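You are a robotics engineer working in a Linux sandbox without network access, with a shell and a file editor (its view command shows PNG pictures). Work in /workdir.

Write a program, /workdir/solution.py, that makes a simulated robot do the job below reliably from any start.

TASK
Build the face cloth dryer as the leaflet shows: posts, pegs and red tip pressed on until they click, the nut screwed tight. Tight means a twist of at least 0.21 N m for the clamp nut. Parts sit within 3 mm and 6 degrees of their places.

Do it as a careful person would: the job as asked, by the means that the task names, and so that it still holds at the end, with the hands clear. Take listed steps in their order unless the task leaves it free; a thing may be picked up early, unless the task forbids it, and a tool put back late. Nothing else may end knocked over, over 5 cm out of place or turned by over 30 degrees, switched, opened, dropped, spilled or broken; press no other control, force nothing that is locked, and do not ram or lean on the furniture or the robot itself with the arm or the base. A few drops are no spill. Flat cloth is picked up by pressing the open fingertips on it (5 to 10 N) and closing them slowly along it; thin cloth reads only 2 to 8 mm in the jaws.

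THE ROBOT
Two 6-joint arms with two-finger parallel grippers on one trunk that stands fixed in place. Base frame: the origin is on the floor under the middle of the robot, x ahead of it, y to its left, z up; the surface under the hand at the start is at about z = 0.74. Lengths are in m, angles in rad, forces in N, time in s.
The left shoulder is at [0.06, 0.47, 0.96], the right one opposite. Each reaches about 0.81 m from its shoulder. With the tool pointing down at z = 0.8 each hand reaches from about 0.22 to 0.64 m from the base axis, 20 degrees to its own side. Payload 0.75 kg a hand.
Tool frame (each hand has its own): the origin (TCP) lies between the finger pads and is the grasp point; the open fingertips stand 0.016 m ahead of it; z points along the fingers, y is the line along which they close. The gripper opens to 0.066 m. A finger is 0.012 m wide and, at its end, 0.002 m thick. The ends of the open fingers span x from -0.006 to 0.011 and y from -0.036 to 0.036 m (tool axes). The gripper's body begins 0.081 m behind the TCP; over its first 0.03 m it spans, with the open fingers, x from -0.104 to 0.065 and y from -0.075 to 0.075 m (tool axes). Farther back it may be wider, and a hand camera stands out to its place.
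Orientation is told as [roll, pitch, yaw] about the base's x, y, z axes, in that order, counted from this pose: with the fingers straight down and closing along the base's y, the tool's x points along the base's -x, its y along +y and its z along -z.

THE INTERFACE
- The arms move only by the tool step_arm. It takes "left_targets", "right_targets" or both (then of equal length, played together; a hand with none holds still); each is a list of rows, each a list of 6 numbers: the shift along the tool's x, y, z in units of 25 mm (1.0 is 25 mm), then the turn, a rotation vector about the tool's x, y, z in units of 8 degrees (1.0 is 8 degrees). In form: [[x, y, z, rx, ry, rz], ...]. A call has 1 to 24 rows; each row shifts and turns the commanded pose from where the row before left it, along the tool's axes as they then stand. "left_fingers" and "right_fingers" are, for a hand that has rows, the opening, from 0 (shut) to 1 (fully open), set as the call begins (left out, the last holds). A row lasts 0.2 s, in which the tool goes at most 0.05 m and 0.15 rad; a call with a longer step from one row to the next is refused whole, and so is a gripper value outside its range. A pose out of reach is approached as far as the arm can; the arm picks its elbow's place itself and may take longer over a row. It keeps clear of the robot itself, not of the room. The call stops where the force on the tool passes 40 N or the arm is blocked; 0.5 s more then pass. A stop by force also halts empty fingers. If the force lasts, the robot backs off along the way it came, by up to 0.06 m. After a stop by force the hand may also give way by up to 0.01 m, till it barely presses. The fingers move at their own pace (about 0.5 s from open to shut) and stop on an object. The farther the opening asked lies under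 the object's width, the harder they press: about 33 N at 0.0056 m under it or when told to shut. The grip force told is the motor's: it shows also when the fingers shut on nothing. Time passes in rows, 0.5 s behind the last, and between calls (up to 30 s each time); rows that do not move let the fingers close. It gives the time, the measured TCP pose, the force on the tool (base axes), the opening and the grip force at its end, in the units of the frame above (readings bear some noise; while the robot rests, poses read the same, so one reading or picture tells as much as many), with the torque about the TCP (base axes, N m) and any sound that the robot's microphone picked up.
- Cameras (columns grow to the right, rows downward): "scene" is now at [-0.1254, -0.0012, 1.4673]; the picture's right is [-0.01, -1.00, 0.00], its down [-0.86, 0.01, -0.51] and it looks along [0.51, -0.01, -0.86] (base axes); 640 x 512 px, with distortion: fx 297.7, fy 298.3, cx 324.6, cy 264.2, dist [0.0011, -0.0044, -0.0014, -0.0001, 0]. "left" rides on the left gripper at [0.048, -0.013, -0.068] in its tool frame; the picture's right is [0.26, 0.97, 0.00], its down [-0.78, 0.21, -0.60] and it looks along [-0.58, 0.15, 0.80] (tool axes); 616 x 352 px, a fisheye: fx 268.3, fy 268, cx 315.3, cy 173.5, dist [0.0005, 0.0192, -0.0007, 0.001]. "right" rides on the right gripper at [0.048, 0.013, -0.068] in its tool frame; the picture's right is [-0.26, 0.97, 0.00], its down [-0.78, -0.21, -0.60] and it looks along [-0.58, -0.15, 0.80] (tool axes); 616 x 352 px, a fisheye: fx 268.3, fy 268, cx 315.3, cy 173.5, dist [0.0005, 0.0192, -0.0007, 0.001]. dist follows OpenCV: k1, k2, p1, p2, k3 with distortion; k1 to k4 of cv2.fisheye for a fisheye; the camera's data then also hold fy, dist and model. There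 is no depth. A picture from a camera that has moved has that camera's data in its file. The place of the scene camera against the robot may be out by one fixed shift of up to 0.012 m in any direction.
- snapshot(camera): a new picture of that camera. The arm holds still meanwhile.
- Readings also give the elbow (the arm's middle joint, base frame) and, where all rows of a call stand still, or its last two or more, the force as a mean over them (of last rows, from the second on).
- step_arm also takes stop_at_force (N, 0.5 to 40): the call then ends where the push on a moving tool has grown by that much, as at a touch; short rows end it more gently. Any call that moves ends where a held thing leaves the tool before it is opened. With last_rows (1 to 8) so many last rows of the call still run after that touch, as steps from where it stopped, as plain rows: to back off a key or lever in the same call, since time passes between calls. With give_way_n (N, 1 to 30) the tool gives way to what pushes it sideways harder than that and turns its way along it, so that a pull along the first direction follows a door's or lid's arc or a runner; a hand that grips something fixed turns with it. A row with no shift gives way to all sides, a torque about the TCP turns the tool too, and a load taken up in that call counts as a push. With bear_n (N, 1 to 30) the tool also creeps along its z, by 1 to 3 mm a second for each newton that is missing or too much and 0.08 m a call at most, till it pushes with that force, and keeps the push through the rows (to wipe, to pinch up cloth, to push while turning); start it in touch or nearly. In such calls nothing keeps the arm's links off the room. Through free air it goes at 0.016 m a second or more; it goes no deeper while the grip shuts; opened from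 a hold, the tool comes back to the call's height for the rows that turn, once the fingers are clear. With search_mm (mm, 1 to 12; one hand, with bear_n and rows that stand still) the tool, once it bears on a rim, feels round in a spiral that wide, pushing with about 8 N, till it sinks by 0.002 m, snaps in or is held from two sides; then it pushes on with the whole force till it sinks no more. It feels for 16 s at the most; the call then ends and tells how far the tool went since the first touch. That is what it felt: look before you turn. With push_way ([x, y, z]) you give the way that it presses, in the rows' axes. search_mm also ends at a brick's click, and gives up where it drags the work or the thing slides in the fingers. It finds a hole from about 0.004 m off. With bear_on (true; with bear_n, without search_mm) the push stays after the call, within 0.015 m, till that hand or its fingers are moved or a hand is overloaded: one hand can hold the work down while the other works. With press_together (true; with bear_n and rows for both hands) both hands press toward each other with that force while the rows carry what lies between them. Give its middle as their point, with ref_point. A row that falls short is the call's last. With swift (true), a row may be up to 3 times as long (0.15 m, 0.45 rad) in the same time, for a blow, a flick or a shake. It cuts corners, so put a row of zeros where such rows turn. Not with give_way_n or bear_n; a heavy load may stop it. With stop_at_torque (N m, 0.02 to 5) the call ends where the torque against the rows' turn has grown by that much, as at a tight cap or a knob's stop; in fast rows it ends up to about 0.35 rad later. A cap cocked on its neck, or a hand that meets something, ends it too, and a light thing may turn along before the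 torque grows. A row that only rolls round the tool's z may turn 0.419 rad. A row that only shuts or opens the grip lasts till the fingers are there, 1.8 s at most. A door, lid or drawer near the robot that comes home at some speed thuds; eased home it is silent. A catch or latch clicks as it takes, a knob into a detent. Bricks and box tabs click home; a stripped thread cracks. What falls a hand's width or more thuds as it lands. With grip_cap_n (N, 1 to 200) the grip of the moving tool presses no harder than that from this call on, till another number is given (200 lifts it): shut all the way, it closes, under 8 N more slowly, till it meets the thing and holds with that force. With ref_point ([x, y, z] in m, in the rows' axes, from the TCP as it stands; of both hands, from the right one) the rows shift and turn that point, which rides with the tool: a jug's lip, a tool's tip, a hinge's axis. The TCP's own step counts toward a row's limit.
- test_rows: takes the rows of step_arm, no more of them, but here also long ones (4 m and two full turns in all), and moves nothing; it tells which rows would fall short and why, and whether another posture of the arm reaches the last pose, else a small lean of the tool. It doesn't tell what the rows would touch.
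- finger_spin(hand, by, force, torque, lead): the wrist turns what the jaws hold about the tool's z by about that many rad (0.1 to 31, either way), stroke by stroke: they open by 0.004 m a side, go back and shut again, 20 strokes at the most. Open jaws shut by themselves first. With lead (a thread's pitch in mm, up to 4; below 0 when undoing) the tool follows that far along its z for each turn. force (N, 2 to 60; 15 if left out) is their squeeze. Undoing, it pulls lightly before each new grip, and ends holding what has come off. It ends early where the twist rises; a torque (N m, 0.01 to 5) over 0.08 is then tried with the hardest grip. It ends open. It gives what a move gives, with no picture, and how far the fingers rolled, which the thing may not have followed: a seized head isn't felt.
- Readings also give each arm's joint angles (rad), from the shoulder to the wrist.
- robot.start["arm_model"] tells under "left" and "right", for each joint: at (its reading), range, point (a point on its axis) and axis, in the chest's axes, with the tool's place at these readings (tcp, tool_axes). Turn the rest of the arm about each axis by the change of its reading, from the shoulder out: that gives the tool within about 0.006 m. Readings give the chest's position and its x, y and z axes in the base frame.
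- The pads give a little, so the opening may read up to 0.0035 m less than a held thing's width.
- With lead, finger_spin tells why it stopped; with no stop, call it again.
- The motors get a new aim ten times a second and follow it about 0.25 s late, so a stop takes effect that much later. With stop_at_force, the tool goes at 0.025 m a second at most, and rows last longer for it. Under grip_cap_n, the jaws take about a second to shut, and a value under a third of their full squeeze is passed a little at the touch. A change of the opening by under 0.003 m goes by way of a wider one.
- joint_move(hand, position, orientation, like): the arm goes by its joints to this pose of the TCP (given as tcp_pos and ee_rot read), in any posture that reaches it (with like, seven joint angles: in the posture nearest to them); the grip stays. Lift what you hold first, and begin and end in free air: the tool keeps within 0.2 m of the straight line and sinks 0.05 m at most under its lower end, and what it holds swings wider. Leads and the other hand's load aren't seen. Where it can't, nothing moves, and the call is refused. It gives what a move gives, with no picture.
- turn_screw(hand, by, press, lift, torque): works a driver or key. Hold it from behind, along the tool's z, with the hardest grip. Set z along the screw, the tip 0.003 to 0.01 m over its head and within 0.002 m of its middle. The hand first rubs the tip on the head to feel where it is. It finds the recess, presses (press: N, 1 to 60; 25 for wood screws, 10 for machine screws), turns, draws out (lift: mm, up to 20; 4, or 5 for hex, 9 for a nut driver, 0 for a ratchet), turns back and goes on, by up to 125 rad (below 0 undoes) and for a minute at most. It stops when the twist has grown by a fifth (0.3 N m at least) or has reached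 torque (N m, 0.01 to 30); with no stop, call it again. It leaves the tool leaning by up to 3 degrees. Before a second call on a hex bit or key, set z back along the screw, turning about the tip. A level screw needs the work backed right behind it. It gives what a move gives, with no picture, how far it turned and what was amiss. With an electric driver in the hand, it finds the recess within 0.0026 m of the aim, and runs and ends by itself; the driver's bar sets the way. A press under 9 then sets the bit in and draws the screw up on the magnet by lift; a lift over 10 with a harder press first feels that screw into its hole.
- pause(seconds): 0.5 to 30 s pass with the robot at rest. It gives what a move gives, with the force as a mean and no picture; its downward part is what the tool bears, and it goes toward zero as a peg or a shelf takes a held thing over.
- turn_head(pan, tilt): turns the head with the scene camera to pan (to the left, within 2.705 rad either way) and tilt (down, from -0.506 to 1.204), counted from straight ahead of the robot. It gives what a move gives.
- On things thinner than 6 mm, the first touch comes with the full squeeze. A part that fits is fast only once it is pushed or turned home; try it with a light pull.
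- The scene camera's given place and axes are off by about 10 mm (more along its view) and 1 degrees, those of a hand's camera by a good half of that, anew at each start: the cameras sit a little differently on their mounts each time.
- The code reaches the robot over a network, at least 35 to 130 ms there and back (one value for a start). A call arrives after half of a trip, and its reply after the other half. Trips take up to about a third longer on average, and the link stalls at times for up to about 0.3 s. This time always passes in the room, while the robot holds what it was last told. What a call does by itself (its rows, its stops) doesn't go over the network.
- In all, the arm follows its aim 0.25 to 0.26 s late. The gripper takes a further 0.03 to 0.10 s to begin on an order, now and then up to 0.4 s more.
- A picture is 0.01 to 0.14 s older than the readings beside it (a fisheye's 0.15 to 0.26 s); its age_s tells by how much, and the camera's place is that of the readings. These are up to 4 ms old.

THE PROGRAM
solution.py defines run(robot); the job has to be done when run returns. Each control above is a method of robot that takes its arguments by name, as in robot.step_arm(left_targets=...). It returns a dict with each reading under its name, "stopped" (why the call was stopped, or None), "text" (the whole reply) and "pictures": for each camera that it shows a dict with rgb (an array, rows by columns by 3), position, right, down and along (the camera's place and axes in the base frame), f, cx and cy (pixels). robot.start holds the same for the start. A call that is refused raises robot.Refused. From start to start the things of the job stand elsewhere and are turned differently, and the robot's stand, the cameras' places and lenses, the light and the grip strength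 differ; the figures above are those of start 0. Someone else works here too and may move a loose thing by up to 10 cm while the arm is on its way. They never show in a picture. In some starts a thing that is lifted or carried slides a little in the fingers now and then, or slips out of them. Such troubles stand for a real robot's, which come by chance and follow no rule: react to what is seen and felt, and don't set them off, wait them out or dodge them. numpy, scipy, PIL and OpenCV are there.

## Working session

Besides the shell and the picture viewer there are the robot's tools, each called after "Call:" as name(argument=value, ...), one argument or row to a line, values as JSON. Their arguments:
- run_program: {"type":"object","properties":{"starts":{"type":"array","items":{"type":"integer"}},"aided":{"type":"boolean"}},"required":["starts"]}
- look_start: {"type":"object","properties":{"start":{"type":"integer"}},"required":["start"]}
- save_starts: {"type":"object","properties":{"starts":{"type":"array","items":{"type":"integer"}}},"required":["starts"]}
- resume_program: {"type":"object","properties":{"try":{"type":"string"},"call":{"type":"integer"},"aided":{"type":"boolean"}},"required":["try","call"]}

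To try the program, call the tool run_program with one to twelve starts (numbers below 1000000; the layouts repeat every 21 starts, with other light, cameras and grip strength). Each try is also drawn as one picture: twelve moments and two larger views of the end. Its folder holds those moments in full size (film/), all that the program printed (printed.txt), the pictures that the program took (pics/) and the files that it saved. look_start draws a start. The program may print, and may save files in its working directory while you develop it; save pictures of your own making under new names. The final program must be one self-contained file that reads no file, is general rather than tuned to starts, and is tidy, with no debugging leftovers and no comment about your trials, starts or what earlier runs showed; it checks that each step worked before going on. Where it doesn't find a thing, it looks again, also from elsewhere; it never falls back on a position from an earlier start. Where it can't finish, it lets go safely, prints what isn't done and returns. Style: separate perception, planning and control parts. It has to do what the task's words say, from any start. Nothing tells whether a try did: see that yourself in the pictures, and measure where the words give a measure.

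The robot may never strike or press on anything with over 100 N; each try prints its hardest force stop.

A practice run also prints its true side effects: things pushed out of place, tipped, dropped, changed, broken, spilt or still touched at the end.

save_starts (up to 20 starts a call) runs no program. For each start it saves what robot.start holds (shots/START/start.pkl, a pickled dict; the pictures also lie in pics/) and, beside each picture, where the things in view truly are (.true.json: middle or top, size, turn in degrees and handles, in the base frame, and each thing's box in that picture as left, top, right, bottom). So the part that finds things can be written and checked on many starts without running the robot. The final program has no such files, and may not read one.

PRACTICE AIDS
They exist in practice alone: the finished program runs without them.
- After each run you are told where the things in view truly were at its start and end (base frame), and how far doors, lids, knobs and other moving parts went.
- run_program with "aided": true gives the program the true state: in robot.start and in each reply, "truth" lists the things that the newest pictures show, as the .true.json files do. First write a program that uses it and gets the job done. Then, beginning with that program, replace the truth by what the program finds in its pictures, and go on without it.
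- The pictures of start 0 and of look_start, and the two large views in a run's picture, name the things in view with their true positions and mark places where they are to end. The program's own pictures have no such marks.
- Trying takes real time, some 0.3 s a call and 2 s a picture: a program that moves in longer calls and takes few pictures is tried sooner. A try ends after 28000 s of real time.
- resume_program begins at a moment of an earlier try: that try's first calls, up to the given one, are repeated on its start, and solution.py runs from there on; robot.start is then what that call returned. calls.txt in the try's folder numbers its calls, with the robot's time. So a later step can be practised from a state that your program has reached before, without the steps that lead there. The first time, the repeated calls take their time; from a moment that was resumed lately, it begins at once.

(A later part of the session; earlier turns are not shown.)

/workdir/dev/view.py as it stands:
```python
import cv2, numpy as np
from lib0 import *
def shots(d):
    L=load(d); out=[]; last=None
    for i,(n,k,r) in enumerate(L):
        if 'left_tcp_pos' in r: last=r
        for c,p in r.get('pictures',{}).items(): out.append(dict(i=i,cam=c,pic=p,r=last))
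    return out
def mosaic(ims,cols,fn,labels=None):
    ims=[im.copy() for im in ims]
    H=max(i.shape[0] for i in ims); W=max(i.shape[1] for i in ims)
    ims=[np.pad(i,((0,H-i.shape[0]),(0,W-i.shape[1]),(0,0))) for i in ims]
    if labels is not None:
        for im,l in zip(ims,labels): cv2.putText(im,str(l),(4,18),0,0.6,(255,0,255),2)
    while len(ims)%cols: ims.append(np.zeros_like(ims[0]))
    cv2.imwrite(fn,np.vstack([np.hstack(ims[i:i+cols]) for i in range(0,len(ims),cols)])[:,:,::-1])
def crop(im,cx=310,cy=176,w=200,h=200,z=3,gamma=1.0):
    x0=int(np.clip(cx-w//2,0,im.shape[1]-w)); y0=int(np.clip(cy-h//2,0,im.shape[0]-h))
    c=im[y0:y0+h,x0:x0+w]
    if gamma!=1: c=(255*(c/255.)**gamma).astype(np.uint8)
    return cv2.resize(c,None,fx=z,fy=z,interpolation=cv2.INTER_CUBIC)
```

```bash
cd /workdir; for s in 16 17 18 22 34 35; do echo "== $s"; grep -nE "STROKE|regrip|twist|slow|nut" runs/031_start$s/notes.txt | cut -c1-170 | tail -48; done | head -330
```

```text
== 16
16:[125 261s 58c]  tidy nut [0.408 0.128 0.755] later inf
17:[129 272s 59c]   look nut 0.87 [ 0.3 -0.2 -0.4 -2.   1.5 -2.8]
18:[134 278s 59c]   grip nut right miss [-0.2 -1.3 -0.2] width 30.2/31.0
425:[933 1626s 187c]  pick nut 0.24 right [[inf, 0.22]]
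426:[938 1636s 187c]   look nut 0.81 [ 2.7  1.6 -0.3  1.   3.2  2.3]
427:[941 1641s 187c]   grip nut right miss [-0.4  0.3 -1.1] width 30.7/31.0
440:[965 1681s 189c]   STROKE None 2.0958231898483417 [  -1.9    0.     6.9   -7.5   -0.7 -161.1] [0.08, 0.28, 0.05]
444:[975 1693s 190c]   regrip [ 1.1  0.6  1.3  1.  -0.4  0. ] 30.5
445:[977 1697s 190c]   STROKE None 2.13866190998049 [  0.4   3.2   5.9  -0.4  -0.7 -45.3] [-0.04, 0.11, 0.04]
449:[983 1704s 190c] !! the nut is not seen on its thread
453:[987 1707s 191c]   RESULT nut clicks 0 [  0.4  -0.    6.    0.8  -0.6 -45.2]
455:[994 1728s 191c] !! the fingers are blocked on their way to the nut
459:[998 1730s 191c]   RESULT nut clicks 0 [  0.   -0.3   6.1  -0.4  -1.1 -45.3]
460:[1005 1742s 191c]   grip nut right miss [-0.5 -1.1  3. ] width 30.4/31.0
461:[1007 1744s 191c]   STROKE None 2.1862602776357036 [ -0.2   1.5   6.2  -0.3  -1.  -49. ] [0.23, -0.3, 0.05]
465:[1017 1755s 192c]   regrip [-1.2  0.1  0.7  0.3  0.3  0. ] 31.4
466:[1019 1760s 192c]   STROKE None 2.1946307283777933 [-0.8  0.7  5.9  0.7 -2.2 62.9] [0.2, -0.13, 0.02]
470:[1027 1770s 192c]   regrip [-0.2  0.3 -0.9 -0.   0.6 -0. ] 31.4
471:[1029 1775s 192c]   STROKE None 2.1863233885326125 [ -1.    1.5   4.1   2.3   0.5 172.8] [-0.12, 0.37, 0.06]
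475:[1037 1785s 193c]   regrip [ 0.   0.   0.8 -0.2  0.2  0.1] 30.3
476:[1039 1790s 193c]   STROKE None 2.239271738714716 [ -0.5  -0.2   2.3  -0.2  -1.1 -80.7] [-0.32, 0.16, 0.04]
480:[1047 1800s 194c]   regrip [-0.9 -0.5  0.4 -0.7  0.2 -0. ] 31.6
481:[1049 1806s 194c]   STROKE None 2.2351837425612926 [-1.1 -1.7  1.6 -1.7  0.1 22.2] [0.25, -0.16, 0.06]
485:[1059 1818s 195c]   regrip [-0.3  0.2  0.1 -0.5  0.6 -0.5] 30.7
486:[1061 1823s 195c]   STROKE None 2.2437112854733208 [ -0.9  -0.    1.   -1.3   1.3 123.7] [0.14, -0.1, 0.03]
490:[1067 1831s 195c]   regrip [-0.1  0.1 -0.6 -0.4  0.6 -0. ] 31.2
491:[1069 1836s 195c]   STROKE None 2.2403685834356954 [  -1.1    0.7   -0.    -0.6   -1.  -137.1] [0.07, 0.11, 0.08]
495:[1079 1848s 196c]   regrip [0.2 0.9 0.  0.4 0.3 0. ] 30.8
496:[1081 1852s 196c]   STROKE None 2.1791945709677485 [ -0.3   1.5  -1.4  -1.2   0.3 -31.2] [0.04, -0.03, 0.16]
500:[1088 1861s 197c]   regrip [-0.2 -0.9  0.7 -0.   0.7  0. ] 31.6
502:[1091 1866s 197c] !! the nut slipped out of the right hand
506:[1096 1869s 197c]   RESULT nut clicks 0 [ 0.3  0.2 -0.4  0.  -0.6  0.8]
507:[1100 1878s 197c]   grip nut right miss [0.6 0.1 0.4] width 29.9/31.0
509:[1102 1880s 197c]   STROKE stopped in row 2 (right hand): the torque grew by the amount asked; the commanded pose is now the measured one -2.70703419273047 [-0.9 -0.7
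511:[1107 1890s 197c]   twist 0.018 -2.4271910444571434
512:[1108 1892s 197c]   twist 0.318 -2.4145601632471156
516:[1114 1896s 198c]   RESULT nut clicks 0 [ -0.1   0.2  -0.7   0.2   0.6 -22.8]
517:[1114 1896s 198c] CHECK nut1
== 17
12:[108 233s 54c]  tidy nut [0.398 0.194 0.754] later inf
13:[112 238s 55c]   look nut 0.88 [-0.4 -0.1  0.6  0.6 -0.2  0. ]
14:[117 244s 55c]   grip nut left miss [ 0.9  0.3 -0.2] width 30.8/31.0
317:[642 1022s 141c]  pick nut 0.54 left [[0.54, inf]]
318:[645 1028s 141c]   look nut 0.74 [-0.1  1.  -0.7  0.1  2.9  1. ]
319:[650 1034s 141c]   grip nut left miss [-0.5  1.  -0.6] width 30.8/31.0
332:[669 1070s 143c]   STROKE None 1.9470146010560578 [   0.8    0.6    5.8    3.8    1.3 -117.1] [0.28, 0.16, 0.04]
336:[679 1081s 143c]   regrip [-0.8 -0.6 -1.4 -0.  -0.2 -0.1] 31.2
337:[681 1085s 143c]   STROKE None 2.043744097832397 [ 0.2  0.6  5.9  0.7  2.4 10.5] [-0.32, -0.09, 0.02]
341:[690 1095s 144c]   regrip [ 0.7  0.5  0.7  0.4  0.3 -0. ] 30.8
342:[692 1099s 144c]   STROKE None 2.1003477269926405 [  1.7   0.3   4.9   1.1   1.1 131.1] [-0.11, -0.2, 0.08]
346:[702 1110s 145c]   regrip [ 0.7 -0.9 -0.5  1.1  0.3 -0.1] 30.3
347:[704 1114s 145c]   STROKE None 2.0965775693118323 [   1.9    0.2    4.4    0.3    4.5 -111.8] [-0.1, -0.12, 0.04]
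351:[714 1125s 145c]   regrip [-0.3 -0.2 -1.5  0.6 -0.4 -0.1] 30.6
352:[716 1129s 145c]   STROKE None 2.0455200230738573 [ 0.5 -0.4  3.3 -0.5  2.6  8. ] [0.2, -0.04, 0.06]
356:[726 1140s 146c]   regrip [-0.8 -1.  -2.6 -0.2 -0.6 -0.1] 30.6
357:[728 1144s 146c]   STROKE None 2.0438788023660264 [  0.3  -1.2   2.3  -0.9  -0.4 134.1] [0.24, 0.18, 0.03]
361:[737 1154s 147c]   regrip [-0.   0.2 -0.1 -0.5 -0.2 -0.1] 31.2
362:[739 1158s 147c]   STROKE None 2.0398807084498927 [  0.8   1.2   1.6  -1.9  -0.6 -99.3] [-0.01, 0.01, 0.02]
366:[748 1168s 147c]   regrip [ 0.2  0.5  1.7 -0.2  0.   0. ] 31.4
367:[750 1172s 147c]   STROKE None 2.0981718798744087 [ 0.6  1.   1.1 -0.8  1.9 20.5] [-0.26, -0.02, 0.02]
371:[760 1182s 148c]   regrip [ 0.6  0.2 -0.6  0.2  0.4  0. ] 31.2
372:[762 1187s 148c]   STROKE None 2.1427576282668324 [  1.2   0.4   0.1   0.2   1.2 139.3] [0.15, 0.06, 0.08]
376:[772 1198s 148c]   regrip [-0.   0.7  1.8 -0.1 -0.1  0. ] 30.8
378:[774 1202s 148c]   STROKE stopped in row 10 (left hand): the torque grew by the amount asked; the commanded pose is now the measured one 1.1948633944633906 [  0.3  -6
379:[778 1212s 148c] !! the nut slipped out of the left hand
383:[782 1215s 149c]   RESULT nut clicks 0 [ 0.1  0.3 -0.1 -0.3  0.3 -0.7]
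384:[785 1222s 149c]   grip nut left miss [-0.3 -0.2 -0.6] width 30.2/31.0
386:[787 1224s 149c]   STROKE stopped in row 2 (left hand): the torque grew by the amount asked; the commanded pose is now the measured one 0.3874099732457701 [ 0.  -1.3 
388:[792 1231s 149c]   twist -0.018 0.5217243490476955
389:[793 1232s 149c]   twist 0.381 0.5348496622422969
393:[799 1237s 150c]   RESULT nut clicks 0 [ -0.1   0.4  -0.5  -0.2   0.4 -13. ]
394:[799 1237s 150c] CHECK nut1
== 18
3:[44 82s 45c]  tidy nut [0.386 0.392 0.747] later inf
5:[47 116s 51c]   look nut 0.80 [ 1.4  0.4 -1.  -0.2  4.1 -0.6]
6:[53 122s 51c]   grip nut left miss [-0.4  0.2 -0.9] width 30.4/31.0
7:[62 136s 52c]  tidy nut [0.303 0.013 0.747] later inf
8:[65 146s 53c]   look nut 0.82 [-1.5 -0.  -0.4 -2.6  0.8 -1.7]
9:[72 154s 53c]   grip nut right miss [1.4 0.2 2.4] width 30.4/31.0
356:[701 1162s 178c]  pick nut 0.35 right [[inf, 0.34]]
357:[705 1170s 178c]   look nut 0.79 [-0.3  0.3 -0.4  1.2  0.5 -0.1]
358:[708 1174s 178c]   grip nut right miss [ 0.4 -0.4  0.4] width 30.6/31.0
371:[732 1214s 179c]   STROKE None 1.9981152184555728 [  -1.9   -0.9    8.    -7.2   -0.5 -111.8] [0.12, 0.05, 0.03]
375:[740 1224s 180c]   regrip [-0.1 -0.1  1.1 -0.   0.6  0.1] 31.3
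376:[742 1228s 180c]   STROKE None 2.242722209392866 [-0.3  1.8  7.4  0.  -2.9  5. ] [-0.18, 0.14, 0.02]
380:[752 1239s 181c]   regrip [0.7 0.8 2.1 0.1 0.2 0.1] 30.5
381:[754 1244s 181c]   STROKE None 2.1960368163067323 [ -2.1   1.4   6.3   2.8  -0.8 110.6] [0.2, -0.17, 0.05]
385:[764 1254s 181c]   regrip [-0.2  0.5  0.1 -0.2 -0.1 -0.1] 31.6
386:[766 1258s 181c]   STROKE None 2.240422244477367 [  -1.7   -0.2    5.    -2.4    0.5 -144.5] [0.22, -0.24, 0.02]
390:[773 1267s 182c]   regrip [ 0.3 -0.3  1.1 -0.2 -0.4 -0.2] 30.6
391:[775 1271s 182c]   STROKE None 2.239116645100026 [  0.2  -0.6   3.9   0.2   0.1 -40.4] [0.23, -0.15, 0.11]
395:[785 1282s 183c]   regrip [-1.9 -0.4 -4.1 -1.3  0.2 -0. ] 31.7
396:[787 1286s 183c]   STROKE None 2.2465108028067706 [-0.  -0.6  3.4  0.5 -1.2 61.3] [-0.2, 0.24, 0.07]
400:[797 1297s 183c]   regrip [ 0.6  1.1  2.1 -0.1 -0.3 -0.1] 30.6
401:[799 1301s 183c]   STROKE None 2.2399022749484727 [ -1.9   0.9   1.8   1.8  -1.8 163.6] [0.17, -0.03, 0.07]
405:[809 1312s 184c]   regrip [ 0.7  0.5 -0.2  0.1 -0.  -0.2] 31.3
406:[811 1316s 184c]   STROKE None 2.241453606962551 [ -1.6   0.6   0.7  -1.1   2.1 -93.7] [-0.11, 0.09, 0.04]
410:[819 1325s 185c]   regrip [-0.6 -0.5  0.1 -0.3  0.6 -0. ] 30.8
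411:[821 1330s 185c]   STROKE None 2.293831286600485 [-0.5 -0.4  0.  -0.3  0.8  3.2] [0.1, 0.01, 0.02]
415:[828 1338s 185c]   regrip [ 0.2  0.4  0.5 -0.1  0.5  0.3] 31.0
417:[831 1345s 185c] !! the nut slipped out of the right hand
421:[836 1348s 186c]   RESULT nut clicks 0 [ 0.2 -0.1  0.2  0.6 -0.5  0.5]
423:[844 1370s 186c] !! the fingers are blocked on their way to the nut
427:[848 1373s 186c]   RESULT nut clicks 0 [-0.   0.1  0.1  0.4 -0.3  0.6]
428:[852 1381s 186c]   grip nut right miss [ 0.  -1.4 -0.5] width 30.6/31.0
430:[854 1382s 186c]   STROKE stopped in row 2 (right hand): the torque grew by the amount asked; the commanded pose is now the measured one -2.0548513559618558 [ 2.6 -1.
432:[859 1391s 186c]   twist 0.012 -1.7507329593435634
433:[860 1392s 186c]   twist 0.434 -1.7426920795288083
437:[866 1397s 187c]   RESULT nut clicks 0 [  0.1  -0.   -0.    0.6  -0.5 -28.6]
438:[866 1397s 187c] CHECK nut1
== 22
342:[661 1105s 156c]  pick nut 0.58 left [[0.55, inf]]
343:[666 1113s 156c]   look nut 0.59 [-2.8  3.8 -0.   0.9  0.4  3.1]
344:[670 1118s 156c]   grip nut left miss [ 0.6  0.7 -0.8] width 30.5/31.0
349:[680 1138s 157c] !! trying again: the nut cannot be joined as it lies in the fingers
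351:[680 1138s 157c] !! trying again: the nut cannot be joined in this grip
353:[680 1138s 157c] !! trying again: the nut cannot be joined in this grip
355:[680 1138s 157c] !! trying again: the nut cannot be joined in this grip
358:[692 1162s 158c]  pick nut 0.67 left [[0.66, inf]]
359:[694 1166s 159c]   look nut 0.74 [ 0.  -0.1 -0.4  0.1  1.7  2.8]
360:[698 1171s 159c]   grip nut left miss [ 1.  -0.4 -0.9] width 30.8/31.0
374:[719 1210s 160c]   STROKE None 2.1394396182212025 [  -1.6   -1.3    4.9   -0.9   -0.6 -118.1] [0.28, 0.19, 0.06]
378:[729 1222s 161c]   regrip [ 0.1 -0.2 -2.1  1.2  0.4  0. ] 30.7
379:[731 1226s 161c]   STROKE None 2.1451701992516408 [-0.9  0.1  6.3 -1.9 -2.2 -3.8] [-0.21, -0.11, 0.07]
383:[741 1237s 161c]   regrip [-0.1 -0.1 -3.1  0.5  0.2  0.1] 30.4
384:[743 1241s 161c]   STROKE None 2.0931384606488193 [ -1.1  -0.5   5.3  -0.9  -2.3 115.6] [-0.09, -0.19, 0.06]
388:[750 1250s 162c]   regrip [ 0.   0.   1.2  0.4  0.3 -0.1] 30.4
389:[752 1254s 162c]   STROKE None 2.1377988435550126 [  -0.9   -0.     3.9    0.4    0.8 -128.1] [-0.11, -0.18, 0.09]
393:[761 1264s 163c]   regrip [-0.4 -0.5 -3.1  0.1  0.2 -0.1] 30.9
394:[763 1268s 163c]   STROKE None 2.041556394465302 [-0.9  0.7  3.6  0.8 -1.  -5.9] [-0.07, -0.06, 0.03]
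398:[770 1277s 164c]   regrip [ 0.   0.  -0.4 -0.2  0.1 -0.1] 30.9
399:[772 1281s 164c]   STROKE None 2.0923892828645005 [ -0.9  -0.1   2.5   0.4  -0.5 115.1] [-0.02, 0.03, 0.04]
403:[782 1292s 164c]   regrip [-0.1  0.2  1.2 -0.5  0.4 -0.1] 30.6
404:[784 1296s 164c]   STROKE None 2.093017831270659 [   0.1    0.1    2.2    1.3    1.8 -125.4] [0.04, 0.14, 0.06]
408:[791 1305s 165c]   regrip [-0.3  0.5 -0.3  0.   0.1  0.2] 30.4
409:[793 1310s 165c]   STROKE None 2.1481694611080813 [-0.1 -0.9  1.1 -0.2  0.3 -7.6] [0.08, -0.11, 0.07]
413:[803 1321s 165c]   regrip [-0.3  0.8 -3.9  0.8  0.2 -0. ] 30.8
414:[805 1325s 166c]   STROKE None 2.1420261035054455 [ -0.2  -1.7  -0.6  -3.    0.  105.2] [0.21, 0.21, 0.06]
418:[815 1336s 166c]   regrip [ 0.4 -0.1 -0.5  0.1  0.   0. ] 31.2
419:[818 1343s 166c] !! the nut slipped out of the left hand
423:[822 1345s 167c]   RESULT nut clicks 0 [-0.  -0.3 -0.2 -0.8 -0.6 -0.7]
424:[827 1356s 167c]   grip nut left miss [0.6 0.3 0.7] width 31.1/31.0
426:[829 1358s 167c]   STROKE stopped in row 2 (left hand): the torque grew by the amount asked; the commanded pose is now the measured one -0.1544751393073602 [-1.8 -0.7
427:[832 1367s 167c]   slow 0.30511787303242216 [-0.1, 0.28, 0.35]
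428:[833 1372s 167c]   slow 0.8012360928910692 [0.12, 0.35, 0.41]
429:[835 1380s 167c] !! the nut slipped out of the left hand
433:[839 1382s 167c]   RESULT nut clicks 0 [ 0.2 -0.1 -0.4 -0.1 -0.1 -0.7]
434:[842 1390s 167c]   grip nut left miss [-0.1 -0.2 -0.4] width 30.4/31.0
436:[844 1392s 167c]   STROKE stopped in row 2 (left hand): the torque grew by the amount asked; the commanded pose is now the measured one -0.21888719978346652 [-2.4 -0.
438:[848 1401s 167c] !! the nut slipped out of the left hand
447:[853 1404s 169c]   RESULT nut clicks 0 [0. 0. 0. 0. 0. 0.]
448:[860 1413s 169c]   grip nut left miss [ 0.2  0.4 -4.6] width 0.0/31.0
449:[862 1416s 169c] !! the fingers missed the nut
461:[866 1419s 170c]   RESULT nut clicks 0 [0. 0. 0. 0. 0. 0.]
462:[866 1419s 170c] CHECK nut1
571:[951 1571s 193c] !! not done: red tip (1 to go), peg (6 to go), the nut is not surely home
== 34
305:[590 952s 152c]  pick nut 0.37 left [[0.36, inf]]
306:[595 961s 153c]   look nut 0.80 [ 0.2 -0.2 -0.7  0.5  1.3 -0.2]
307:[598 965s 153c]   grip nut left miss [ 0.7 -0.2 -0.7] width 29.9/31.0
320:[619 1005s 154c]   STROKE None 2.094779972080013 [  -2.3   -0.6    6.    -4.9   -0.7 -117.2] [0.19, -0.03, 0.06]
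324:[627 1015s 155c]   regrip [ 0.1 -0.7  1.2  0.2  0.1 -0. ] 30.8
325:[629 1019s 155c]   STROKE None 2.2400015014647416 [-0.7  0.9  6.  -1.2 -2.7 -7.9] [-0.02, 0.11, 0.04]
329:[637 1028s 156c]   regrip [ 0.6 -0.1  1.7  0.3 -0.1 -0.1] 31.3
330:[639 1032s 156c]   STROKE None 2.190292111685613 [-1.4  0.6  5.3  0.6 -0.6 95.6] [0.25, 0.2, 0.07]
334:[649 1043s 156c]   regrip [ 0.5  0.   0.  -0.2  0.1 -0.1] 30.6
335:[651 1048s 156c]   STROKE None 2.2442014270264483 [  -1.6    0.     4.1   -0.2    0.4 -160. ] [0.31, 0.09, 0.05]
339:[660 1058s 157c]   regrip [ 0.8 -0.4  0.3 -0.   0.1 -0.1] 31.1
340:[662 1062s 157c]   STROKE None 2.2385585687665706 [ -1.6   0.3   2.9   0.4  -0.3 -56.8] [-0.26, -0.25, 0.08]
344:[672 1072s 158c]   regrip [-0.2  0.9 -0.8  0.7  0.4  0. ] 30.6
345:[674 1077s 158c]   STROKE None 2.296881895149655 [ 0.1 -1.3  2.  -1.2 -1.  43.4] [-0.15, 0.06, 0.08]
349:[682 1086s 159c]   regrip [-0.  -0.6 -0.1  0.1  0.1 -0.1] 30.6
350:[684 1090s 159c]   STROKE None 2.2443043712865016 [ -0.8   0.3   1.5  -0.3  -0.5 143. ] [-0.26, -0.2, 0.05]
354:[694 1100s 159c]   regrip [ 0.1 -1.1 -2.  -0.2  0.5 -0. ] 31.3
355:[696 1105s 159c]   STROKE None 2.2477190507970928 [   0.1   -0.1    0.5    0.8    0.7 -112.6] [-0.09, -0.2, 0.03]
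359:[704 1114s 160c]   regrip [-0.3  1.7 -0.3  0.5  0.2  0.2] 30.5
360:[706 1119s 160c]   STROKE None 2.2860157258137908 [ -0.1  -1.6  -0.1  -1.2   0.9 -11.5] [0.08, 0.23, 0.13]
364:[716 1130s 161c]   regrip [-0.1 -0.  -0.6  0.6  0.1 -0. ] 31.0
366:[718 1132s 161c]   STROKE stopped in row 4 (left hand): the torque grew by the amount asked; the commanded pose is now the measured one -1.3323564413569056 [  0.1  -3
368:[723 1142s 161c]   twist 0.019 -0.9908758604756644
369:[724 1143s 161c]   twist 0.320 -0.9799761001823014
373:[730 1148s 161c]   RESULT nut clicks 0 [  0.1   0.1  -0.8   0.7  -0.3 -87.6]
374:[730 1148s 161c] CHECK nut1
== 35
10:[109 239s 51c]  tidy nut [0.288 0.129 0.748] lane
11:[112 244s 53c]   look nut 0.76 [-0.   0.  -0.  -1.  -1.7 -0.4]
12:[115 248s 53c]   grip nut left miss [ 1.1 -1.1 -0.3] width 30.9/31.0
333:[720 1116s 149c]  pick nut 0.16 left [[0.15, inf]]
334:[725 1124s 149c]   look nut 0.68 [-0.2 -0.5 -0.8 -1.6  2.3  1.3]
335:[731 1130s 149c]   grip nut left miss [ 0.8 -0.   0.3] width 31.2/31.0
348:[753 1168s 151c]   STROKE None 2.1845398690503552 [   2.6    0.2    5.3   -0.1    0.7 -133.6] [-0.3, -0.11, 0.08]
352:[760 1176s 151c]   regrip [-0.1  1.8  1.8  0.  -0.2  0.3] 30.8
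353:[762 1181s 151c]   STROKE None 2.0934467788713853 [  0.9   0.5   5.3  -1.4  -0.3 -18. ] [0.18, 0.05, 0.06]
357:[772 1191s 152c]   regrip [ 0.3 -0.4  2.5 -0.5 -0.1 -0.3] 30.9
358:[774 1196s 152c]   STROKE None 2.1911582575930377 [ 1.6 -0.8  5.2 -0.3  1.1 96.5] [0.15, 0.1, 0.05]
362:[781 1204s 153c]   regrip [ 0.3 -0.  -0.8  0.1  0.5 -0.1] 31.0
363:[783 1210s 153c]   STROKE None 2.1431021411456426 [   0.3   -0.7    3.9   -2.5   -0.9 -149.2] [-0.06, -0.16, 0.08]
367:[793 1220s 153c]   regrip [ 0.5 -1.1  0.2 -0.8  0.4 -0.1] 31.3
368:[795 1224s 153c]   STROKE None 2.0897088290890444 [  0.8  -3.6   3.7  -3.4  -0.5 -31.3] [0.19, 0.0, 0.08]
372:[805 1235s 154c]   regrip [ 0.4  0.5  0.9 -0.5  0.5  0. ] 30.5
373:[807 1239s 154c]   STROKE None 2.142938433063481 [ 0.8 -0.7  2.6 -0.9  2.1 85.5] [-0.21, -0.31, 0.06]
377:[817 1249s 155c]   regrip [ 0.5  0.5  0.2 -0.   0.4  0. ] 30.7
378:[819 1254s 155c]   STROKE None 2.1379693101630703 [   1.7    0.1    1.4   -0.8   -2.1 -160.5] [0.16, -0.12, 0.09]
382:[827 1263s 155c]   regrip [ 0.  -0.2 -0.4  0.2  0.   0.2] 31.1
383:[829 1267s 155c]   STROKE None 2.192755493854279 [  1.3  -0.5   0.5  -0.9   0.2 -50.9] [-0.01, -0.19, 0.06]
387:[839 1278s 156c]   regrip [ 0.2 -0.5  0.7 -0.1 -0.  -0. ] 31.5
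388:[841 1282s 156c]   STROKE None 2.1408843317548336 [ 0.8 -2.  -1.1 -1.8  1.  64. ] [-0.04, -0.14, 0.08]
392:[851 1293s 157c]   regrip [ 0.1  1.9  0.5 -0.4 -0.   0.4] 31.5
394:[853 1297s 157c]   STROKE stopped in row 6 (left hand): the torque grew by the amount asked; the commanded pose is now the measured one -0.06902732163537911 [ -1.1  -
396:[858 1307s 157c]   twist -0.011 0.2637871632910961
397:[859 1308s 157c]   twist 0.380 0.27916076340031953
401:[865 1313s 157c]   RESULT nut clicks 0 [ -0.2   0.4  -0.8   0.4   1.2 -72.9]
402:[865 1313s 157c] CHECK nut1
```

```bash
cd /workdir/dev; cat t92.py; cat nl.py; cat harness.py; cat core.py
```

```text
from fv import *
d=rundir(sys.argv[1]); L=load(d)
for n in range(int(sys.argv[2]),int(sys.argv[3])+1):
    name,k,rep=L[n]; h=k.get('hand') or k.get('camera') or ('left' if 'left_targets' in k else 'right')
    if name=='snapshot' or h=='scene': continue
    print(n,name,h,'t=%.1f'%rep['time'],np.delete(rep[h+'_joint angles'],2),rep[h+'_tcp_pos'],'F',rep[h+'_force'],'op',rep[h+'_opening'],(rep['stopped'] or '')[:30],rep.get('heard') or '')
"""nl.py RUN n0 n1 [regex to drop]: notes between two calls"""
import sys,glob,re
d=glob.glob('/workdir/runs/%s*'%sys.argv[1])[0]; drop=sys.argv[4] if len(sys.argv)>4 else 'moved|CHECK trouble'
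for l in open(d+'/notes.txt'):
    m=re.match(r'\[(\d+) (\d+)s \d+c\]\s*(.*)',l)
    if m and int(sys.argv[2])<=int(m[1])<=int(sys.argv[3]) and not re.search(drop,l): print(m[1],m[2]+'s',re.sub(r'\s+',' ',m[3]).replace('[ ','[').replace('. ',' ').replace('np.float64','')[:170])
"""dev: runs the Builder with logging, checkpoints and resume"""
import sys; sys.path.insert(0,'/workdir/dev')
import os; os.environ['OPENBLAS_NUM_THREADS']='1'
import core, traceback
from core import *
cv2.setNumThreads(1)
class Counter(Log):
    n=0; B=None
    def __getattr__(s,name):
        f=Log.__getattr__(s,name)
        def g(**k):
            s.n+=1; r=f(**k)
            if s.B: pickle.dump((s.n,[(v.aim,v.aim_known) for v in s.B.servos.values()]),s._a); s._a.flush()
            return r
        return g
def state(B):
    W=B.world; parts=[p for ps in W.parts.values() for p in ps]
    return dict(parts=[(p.name,p.pose,parts.index(p.parent) if p.parent else None,p.seat,p.failures) for p in parts],flags=(W.surveyed,W.foot_placed),bias=[list(B.link.biases[h]) for h in W.hands],
        fix=[b.pose for b in (W.table,W.board,W.rack,W.leaflet)],edge=W.front_edge,
        hands=[(h.rig.nominal_mount,h.rig.chain.shoulder,h.rig.errors,h.rig.white,parts.index(h.load) if h.load else None,h.grip,h.width,B.servos[h].aim,B.servos[h].aim_known,h.joints,h.opening) for h in W.hands])
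def restore(B,S):
    W=B.world; parts=[p for ps in W.parts.values() for p in ps]
    for p,(n,T,par,seat,f) in zip(parts,S['parts']): p.pose,p.parent,p.seat,p.failures=T,None if par is None else parts[par],seat,f
    for b,T in zip((W.table,W.board,W.rack,W.leaflet),S['fix']): b.pose=T
    W.set_table(W.table.pose); W.surveyed,W.foot_placed=S.get('flags',(True,True))
    for h,b in zip(W.hands,S.get('bias',[])): B.link.biases[h]=list(b)
    for h,x in zip(W.hands,S['hands']):
        h.rig.nominal_mount,h.rig.chain.shoulder,h.rig.errors,h.rig.white,l,h.grip,h.width,B.servos[h].aim,B.servos[h].aim_known,h.joints,h.opening=x; h.load=None if l is None else parts[l]
        B.scout.lenses[h].refresh()
class Fake:
    Refused=Exception
    def __init__(s,start): s.start=start
def offline(d,tag):
    S=pickle.load(open(f'{d}/ck_{tag}.pkl','rb')); B=Builder(Fake(S['start'])); restore(B,S); return B
def begin(robot,ck=None):
    robot=Counter(robot); out=open('notes.txt','w',buffering=1)
    core.note=lambda *w:print('[%d %.0fs %.0fc]'%(robot.n,robot.last['time'],time.process_time()),*w,file=out)
    core.print=lambda *w,**k:core.note('!!',*w)
    S=ck and pickle.load(open(ck,'rb'))
    if S: robot.start=S['start']; robot.n=S['n']
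    open('n0','w').write(str(robot.n)); B=Builder(robot)
    if S: restore(B,S)
    robot.B=B; robot._a=open('aims.pkl','wb')
    def save(tag): pickle.dump(dict(state(B),start=robot.start,n=robot.n),open(f'ck_{tag}.pkl','wb')); core.note('CHECK',tag)
    B.save=save; fits=open('fits.pkl','wb'); m=B.scout.measure
    def measure(pictures,doubts,**k):
        before=state(B); r=m(pictures,doubts,**k); parts=[p for ps in B.world.parts.values() for p in ps]
        pickle.dump(dict(n=robot.n,before=before,after=state(B),doubts={parts.index(b.members[0]):c for b,c in doubts.items()},groups={parts.index(b.members[0]):([parts.index(m) for m in b.members],b.pose) for b in doubts if b not in parts},k=k,pics=[([h.rig for h in B.world.hands].index(p.rig),p.joints_read,p.opening,p.jitter) for p in pictures],r=r),fits); fits.flush(); return r
    B.scout.measure=measure
    return B
class Halt(BaseException): pass
def stages(robot,ck=None,until=None,limit=2600,skip=(),few=False):
    """run the job from a checkpoint, saving one after each step"""
    B=begin(robot,ck); W=B.world; step=B.next_step; core.STEPS[:]=[s for s in STEPS if s[0] not in skip]
    if few:
        core.STEPS[5]=('arm','hub',STEPS[5][2][::3]); o=W.open_steps
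        W.open_steps=lambda:[(n,q) for n,p in o() for q in [[x for x in p if n!='peg' or x[0].parent]] if q]
    def next_step():
        if B.link.reading['time']>limit: raise Halt('time')
        name='survey' if not W.surveyed else 'foot' if not W.foot_placed else W.open_steps()[0][0] if W.open_steps() else None
        try: r=step()
        except Trouble: B.save('trouble%d'%B.link.robot.n); raise
        if name:
            tag=name.replace(' ','')+(str(sum(p.parent is not None for p in W.parts[name])) if name not in ('survey','foot') else ''); B.save(tag)
            if tag==until: raise Halt('until')
        return r
    B.next_step=next_step
    try: B.build()
    except Halt as e: core.note('HALT',e)
    except Exception: core.note(traceback.format_exc()); print(traceback.format_exc()[-200:])
    print('open:',[(n,len(p)) for n,p in W.open_steps()][:2])
    return B
"""dev: executes the src modules in one namespace"""
import glob,sys,os,pickle,time,traceback
sys.path.insert(0,'/workdir/dev')
from view import shots,mosaic,crop
from lib0 import load,Log,extra
for _f in sorted(glob.glob('/workdir/src/[a-z]_*.py')): exec(compile(open(_f).read(),_f,'exec'))
np.set_printoptions(precision=3,suppress=True,linewidth=200)
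def tcp_of(r,h):
    a=r[h+'_ee_rot']; return frame(rz(a[2])@ry(a[1])@rx(a[0])@np.diag([-1.,1,-1]),r[h+'_tcp_pos'])
def q_of(r,h,ch):
    s=-1 if h=='left' else 1
    return ch.nearest(tcp_of(r,h),np.array(r[h+'_joint angles'])[[0,1,3,4,5,6]]*[s,1,1,s,1,s])
def rigs_of(start):
    R={h:Rig(inv(tcp_of(start,h))@camera_frame(start['pictures'][h]),Chain((.06,y,.96))) for h,y in (('left',.47),('right',-.47))}
    R['scene']=Rig(camera_frame(start['pictures']['scene'])); return R
def pic_of(s,R):
    h=s['cam']
    return Picture(s['pic'],R[h]) if h=='scene' else Picture(s['pic'],R[h],q_of(s['r'],h,R[h].chain),s['r'][h+'_opening'])
def draw(pic,bodies,z=1,box=None,gamma=.8,fingers=False,others=()):
    a=[Edges(pic,b.shape,b.pose,in_the_way(pic,b,list(bodies)+list(others))).pixels for b in bodies if b.pose is not None]
    if fingers: a+=[Edges(pic,FINGER,pic.tool@f,known=pic.in_lens).pixels for f in finger_frames(pic.opening)]
    a=np.vstack(a+[np.zeros((0,2))])
    if box=='auto' and len(a): box=(*np.maximum(a.min(0).astype(int)-10,0),*(a.max(0).astype(int)+11))
    if box is None or box=='auto': box=(0,0,*pic.size)
    x0,y0,x1,y1=box; im=(255*(pic.rgb[y0:y1,x0:x1]/255.)**gamma).astype(np.uint8)
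    if z>20: z=z/max(im.shape)
    im=cv2.resize(im,None,fx=z,fy=z,interpolation=cv2.INTER_CUBIC)
    for u in a: cv2.circle(im,tuple((((u-[x0,y0]+.5)*z-.5)*16).astype(int).tolist()),8 if z<1.6 else 14,(255,0,255),-1,cv2.LINE_AA,4)
    return im
def darkmask(P):
    m=np.mean([cv2.morphologyEx((cv2.blur(p.rgb.max(2),(3,3))<0.42*np.percentile(p.rgb.max(2),75)).astype(np.uint8),cv2.MORPH_OPEN,np.ones((11,11),np.uint8)) for p in P],0)>.6
    m=cv2.dilate(m.astype(np.uint8),np.ones((9,9),np.uint8))==0
    for p in P: p.clear=p.in_lens&m
def table_white(P):
    f=np.vstack([cv2.blur(p.rgb,(3,3))[p.clear][::5] for p in P]).astype(float)+4; c=np.log(f[:,[0,2]]/f[:,1:2])
    k=(np.abs(c-[-.05,-.12])<[.3,.2]).all(1)&(f[:,1]>70); return np.median(f[k],0)
def defaults(f):
    import inspect; return {k:float(v.default) for k,v in inspect.signature(f).parameters.items()}
def dims(build,par,groups,free=None,iters=(3,2,1.5,1.2,1.2),psig=2.):
    """groups: list of dict(T=pose, obs=[(pic, A, B)], cov); the shape's pose in a picture is A@T@B"""
    par=dict(par); free=free or list(par); p0=dict(par); nf=len(free)
    for g in groups: g.setdefault('T0',g['T'])
    for rng in iters:
        sh=build(**par); alt=[]
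        for k in free:
            for e in (0.02,-0.02,0.005,-0.005):
                s2=build(**{**par,k:par[k]+e})
                if len(s2.centre)==len(sh.centre): break
            alt.append((s2,e))
        Js=[];offs=[];ws=[]; N=nf+6*len(groups)
        for v,g in enumerate(groups):
            for pic,A,B,known,bl in g['obs']:
                T=A@g['T']@B; E=Edges(pic,sh,T,bl,known=known)
                if len(E)<5: continue
                off,w=pic.find_edges(E.pixels,E.normals,rng); J=np.zeros((len(E),N))
                J[:,nf+6*v:nf+6*v+6]=E.response((A@g['T'])[:3,3])@np.kron(np.eye(2),A[:3,:3]); eye=apply(inv(T),pic.pose[:3,3])
                for j,(s2,e) in enumerate(alt):
                    c=((apply(T,s2.edges_from(eye)[0][E.index])-E.points)*E.gradient).sum(1)/e; J[:,j]=np.where(np.abs(c)>30,0,c)
                Js.append(J);offs.append(off);ws.append(w)
        J=np.vstack(Js);off=np.concatenate(offs);w=np.concatenate(ws); x=np.zeros(N)
        P=block_diag(np.eye(nf)/psig**2,*[np.linalg.inv(g['cov']) for g in groups]); d=np.r_[[par[k]-p0[k] for k in free],np.concatenate([offset(g['T'],g['T0']) for g in groups])]
        for it in range(6):
            r=off-J@x; ww=w/(1+(r/(rng*.35))**2); H=J.T@(J*ww[:,None])+P; x=np.linalg.solve(H,J.T@(ww*off)-P@d)
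        for j,k in enumerate(free): par[k]+=x[j]
        for v,g in enumerate(groups): g['T']=nudge(g['T'],x[nf+6*v:nf+6*v+6])
    sd=np.sqrt(np.diag(np.linalg.inv(H)))*0.4
    print(build.__name__,', '.join('%s=%.2f'%(k,par[k])+('(%.1f)'%sd[j] if sd[j]>.15 else '') for j,k in enumerate(free)),'| mad %.2f'%np.median(np.abs(r[w>.5])))
    return par
def rigs0(start):
    R=rigs_of(start)
    for h,(e,w) in pickle.load(open('/workdir/dev/rig0.pkl','rb')).items(): R[h].errors=e; R[h].white=w
    return R
```

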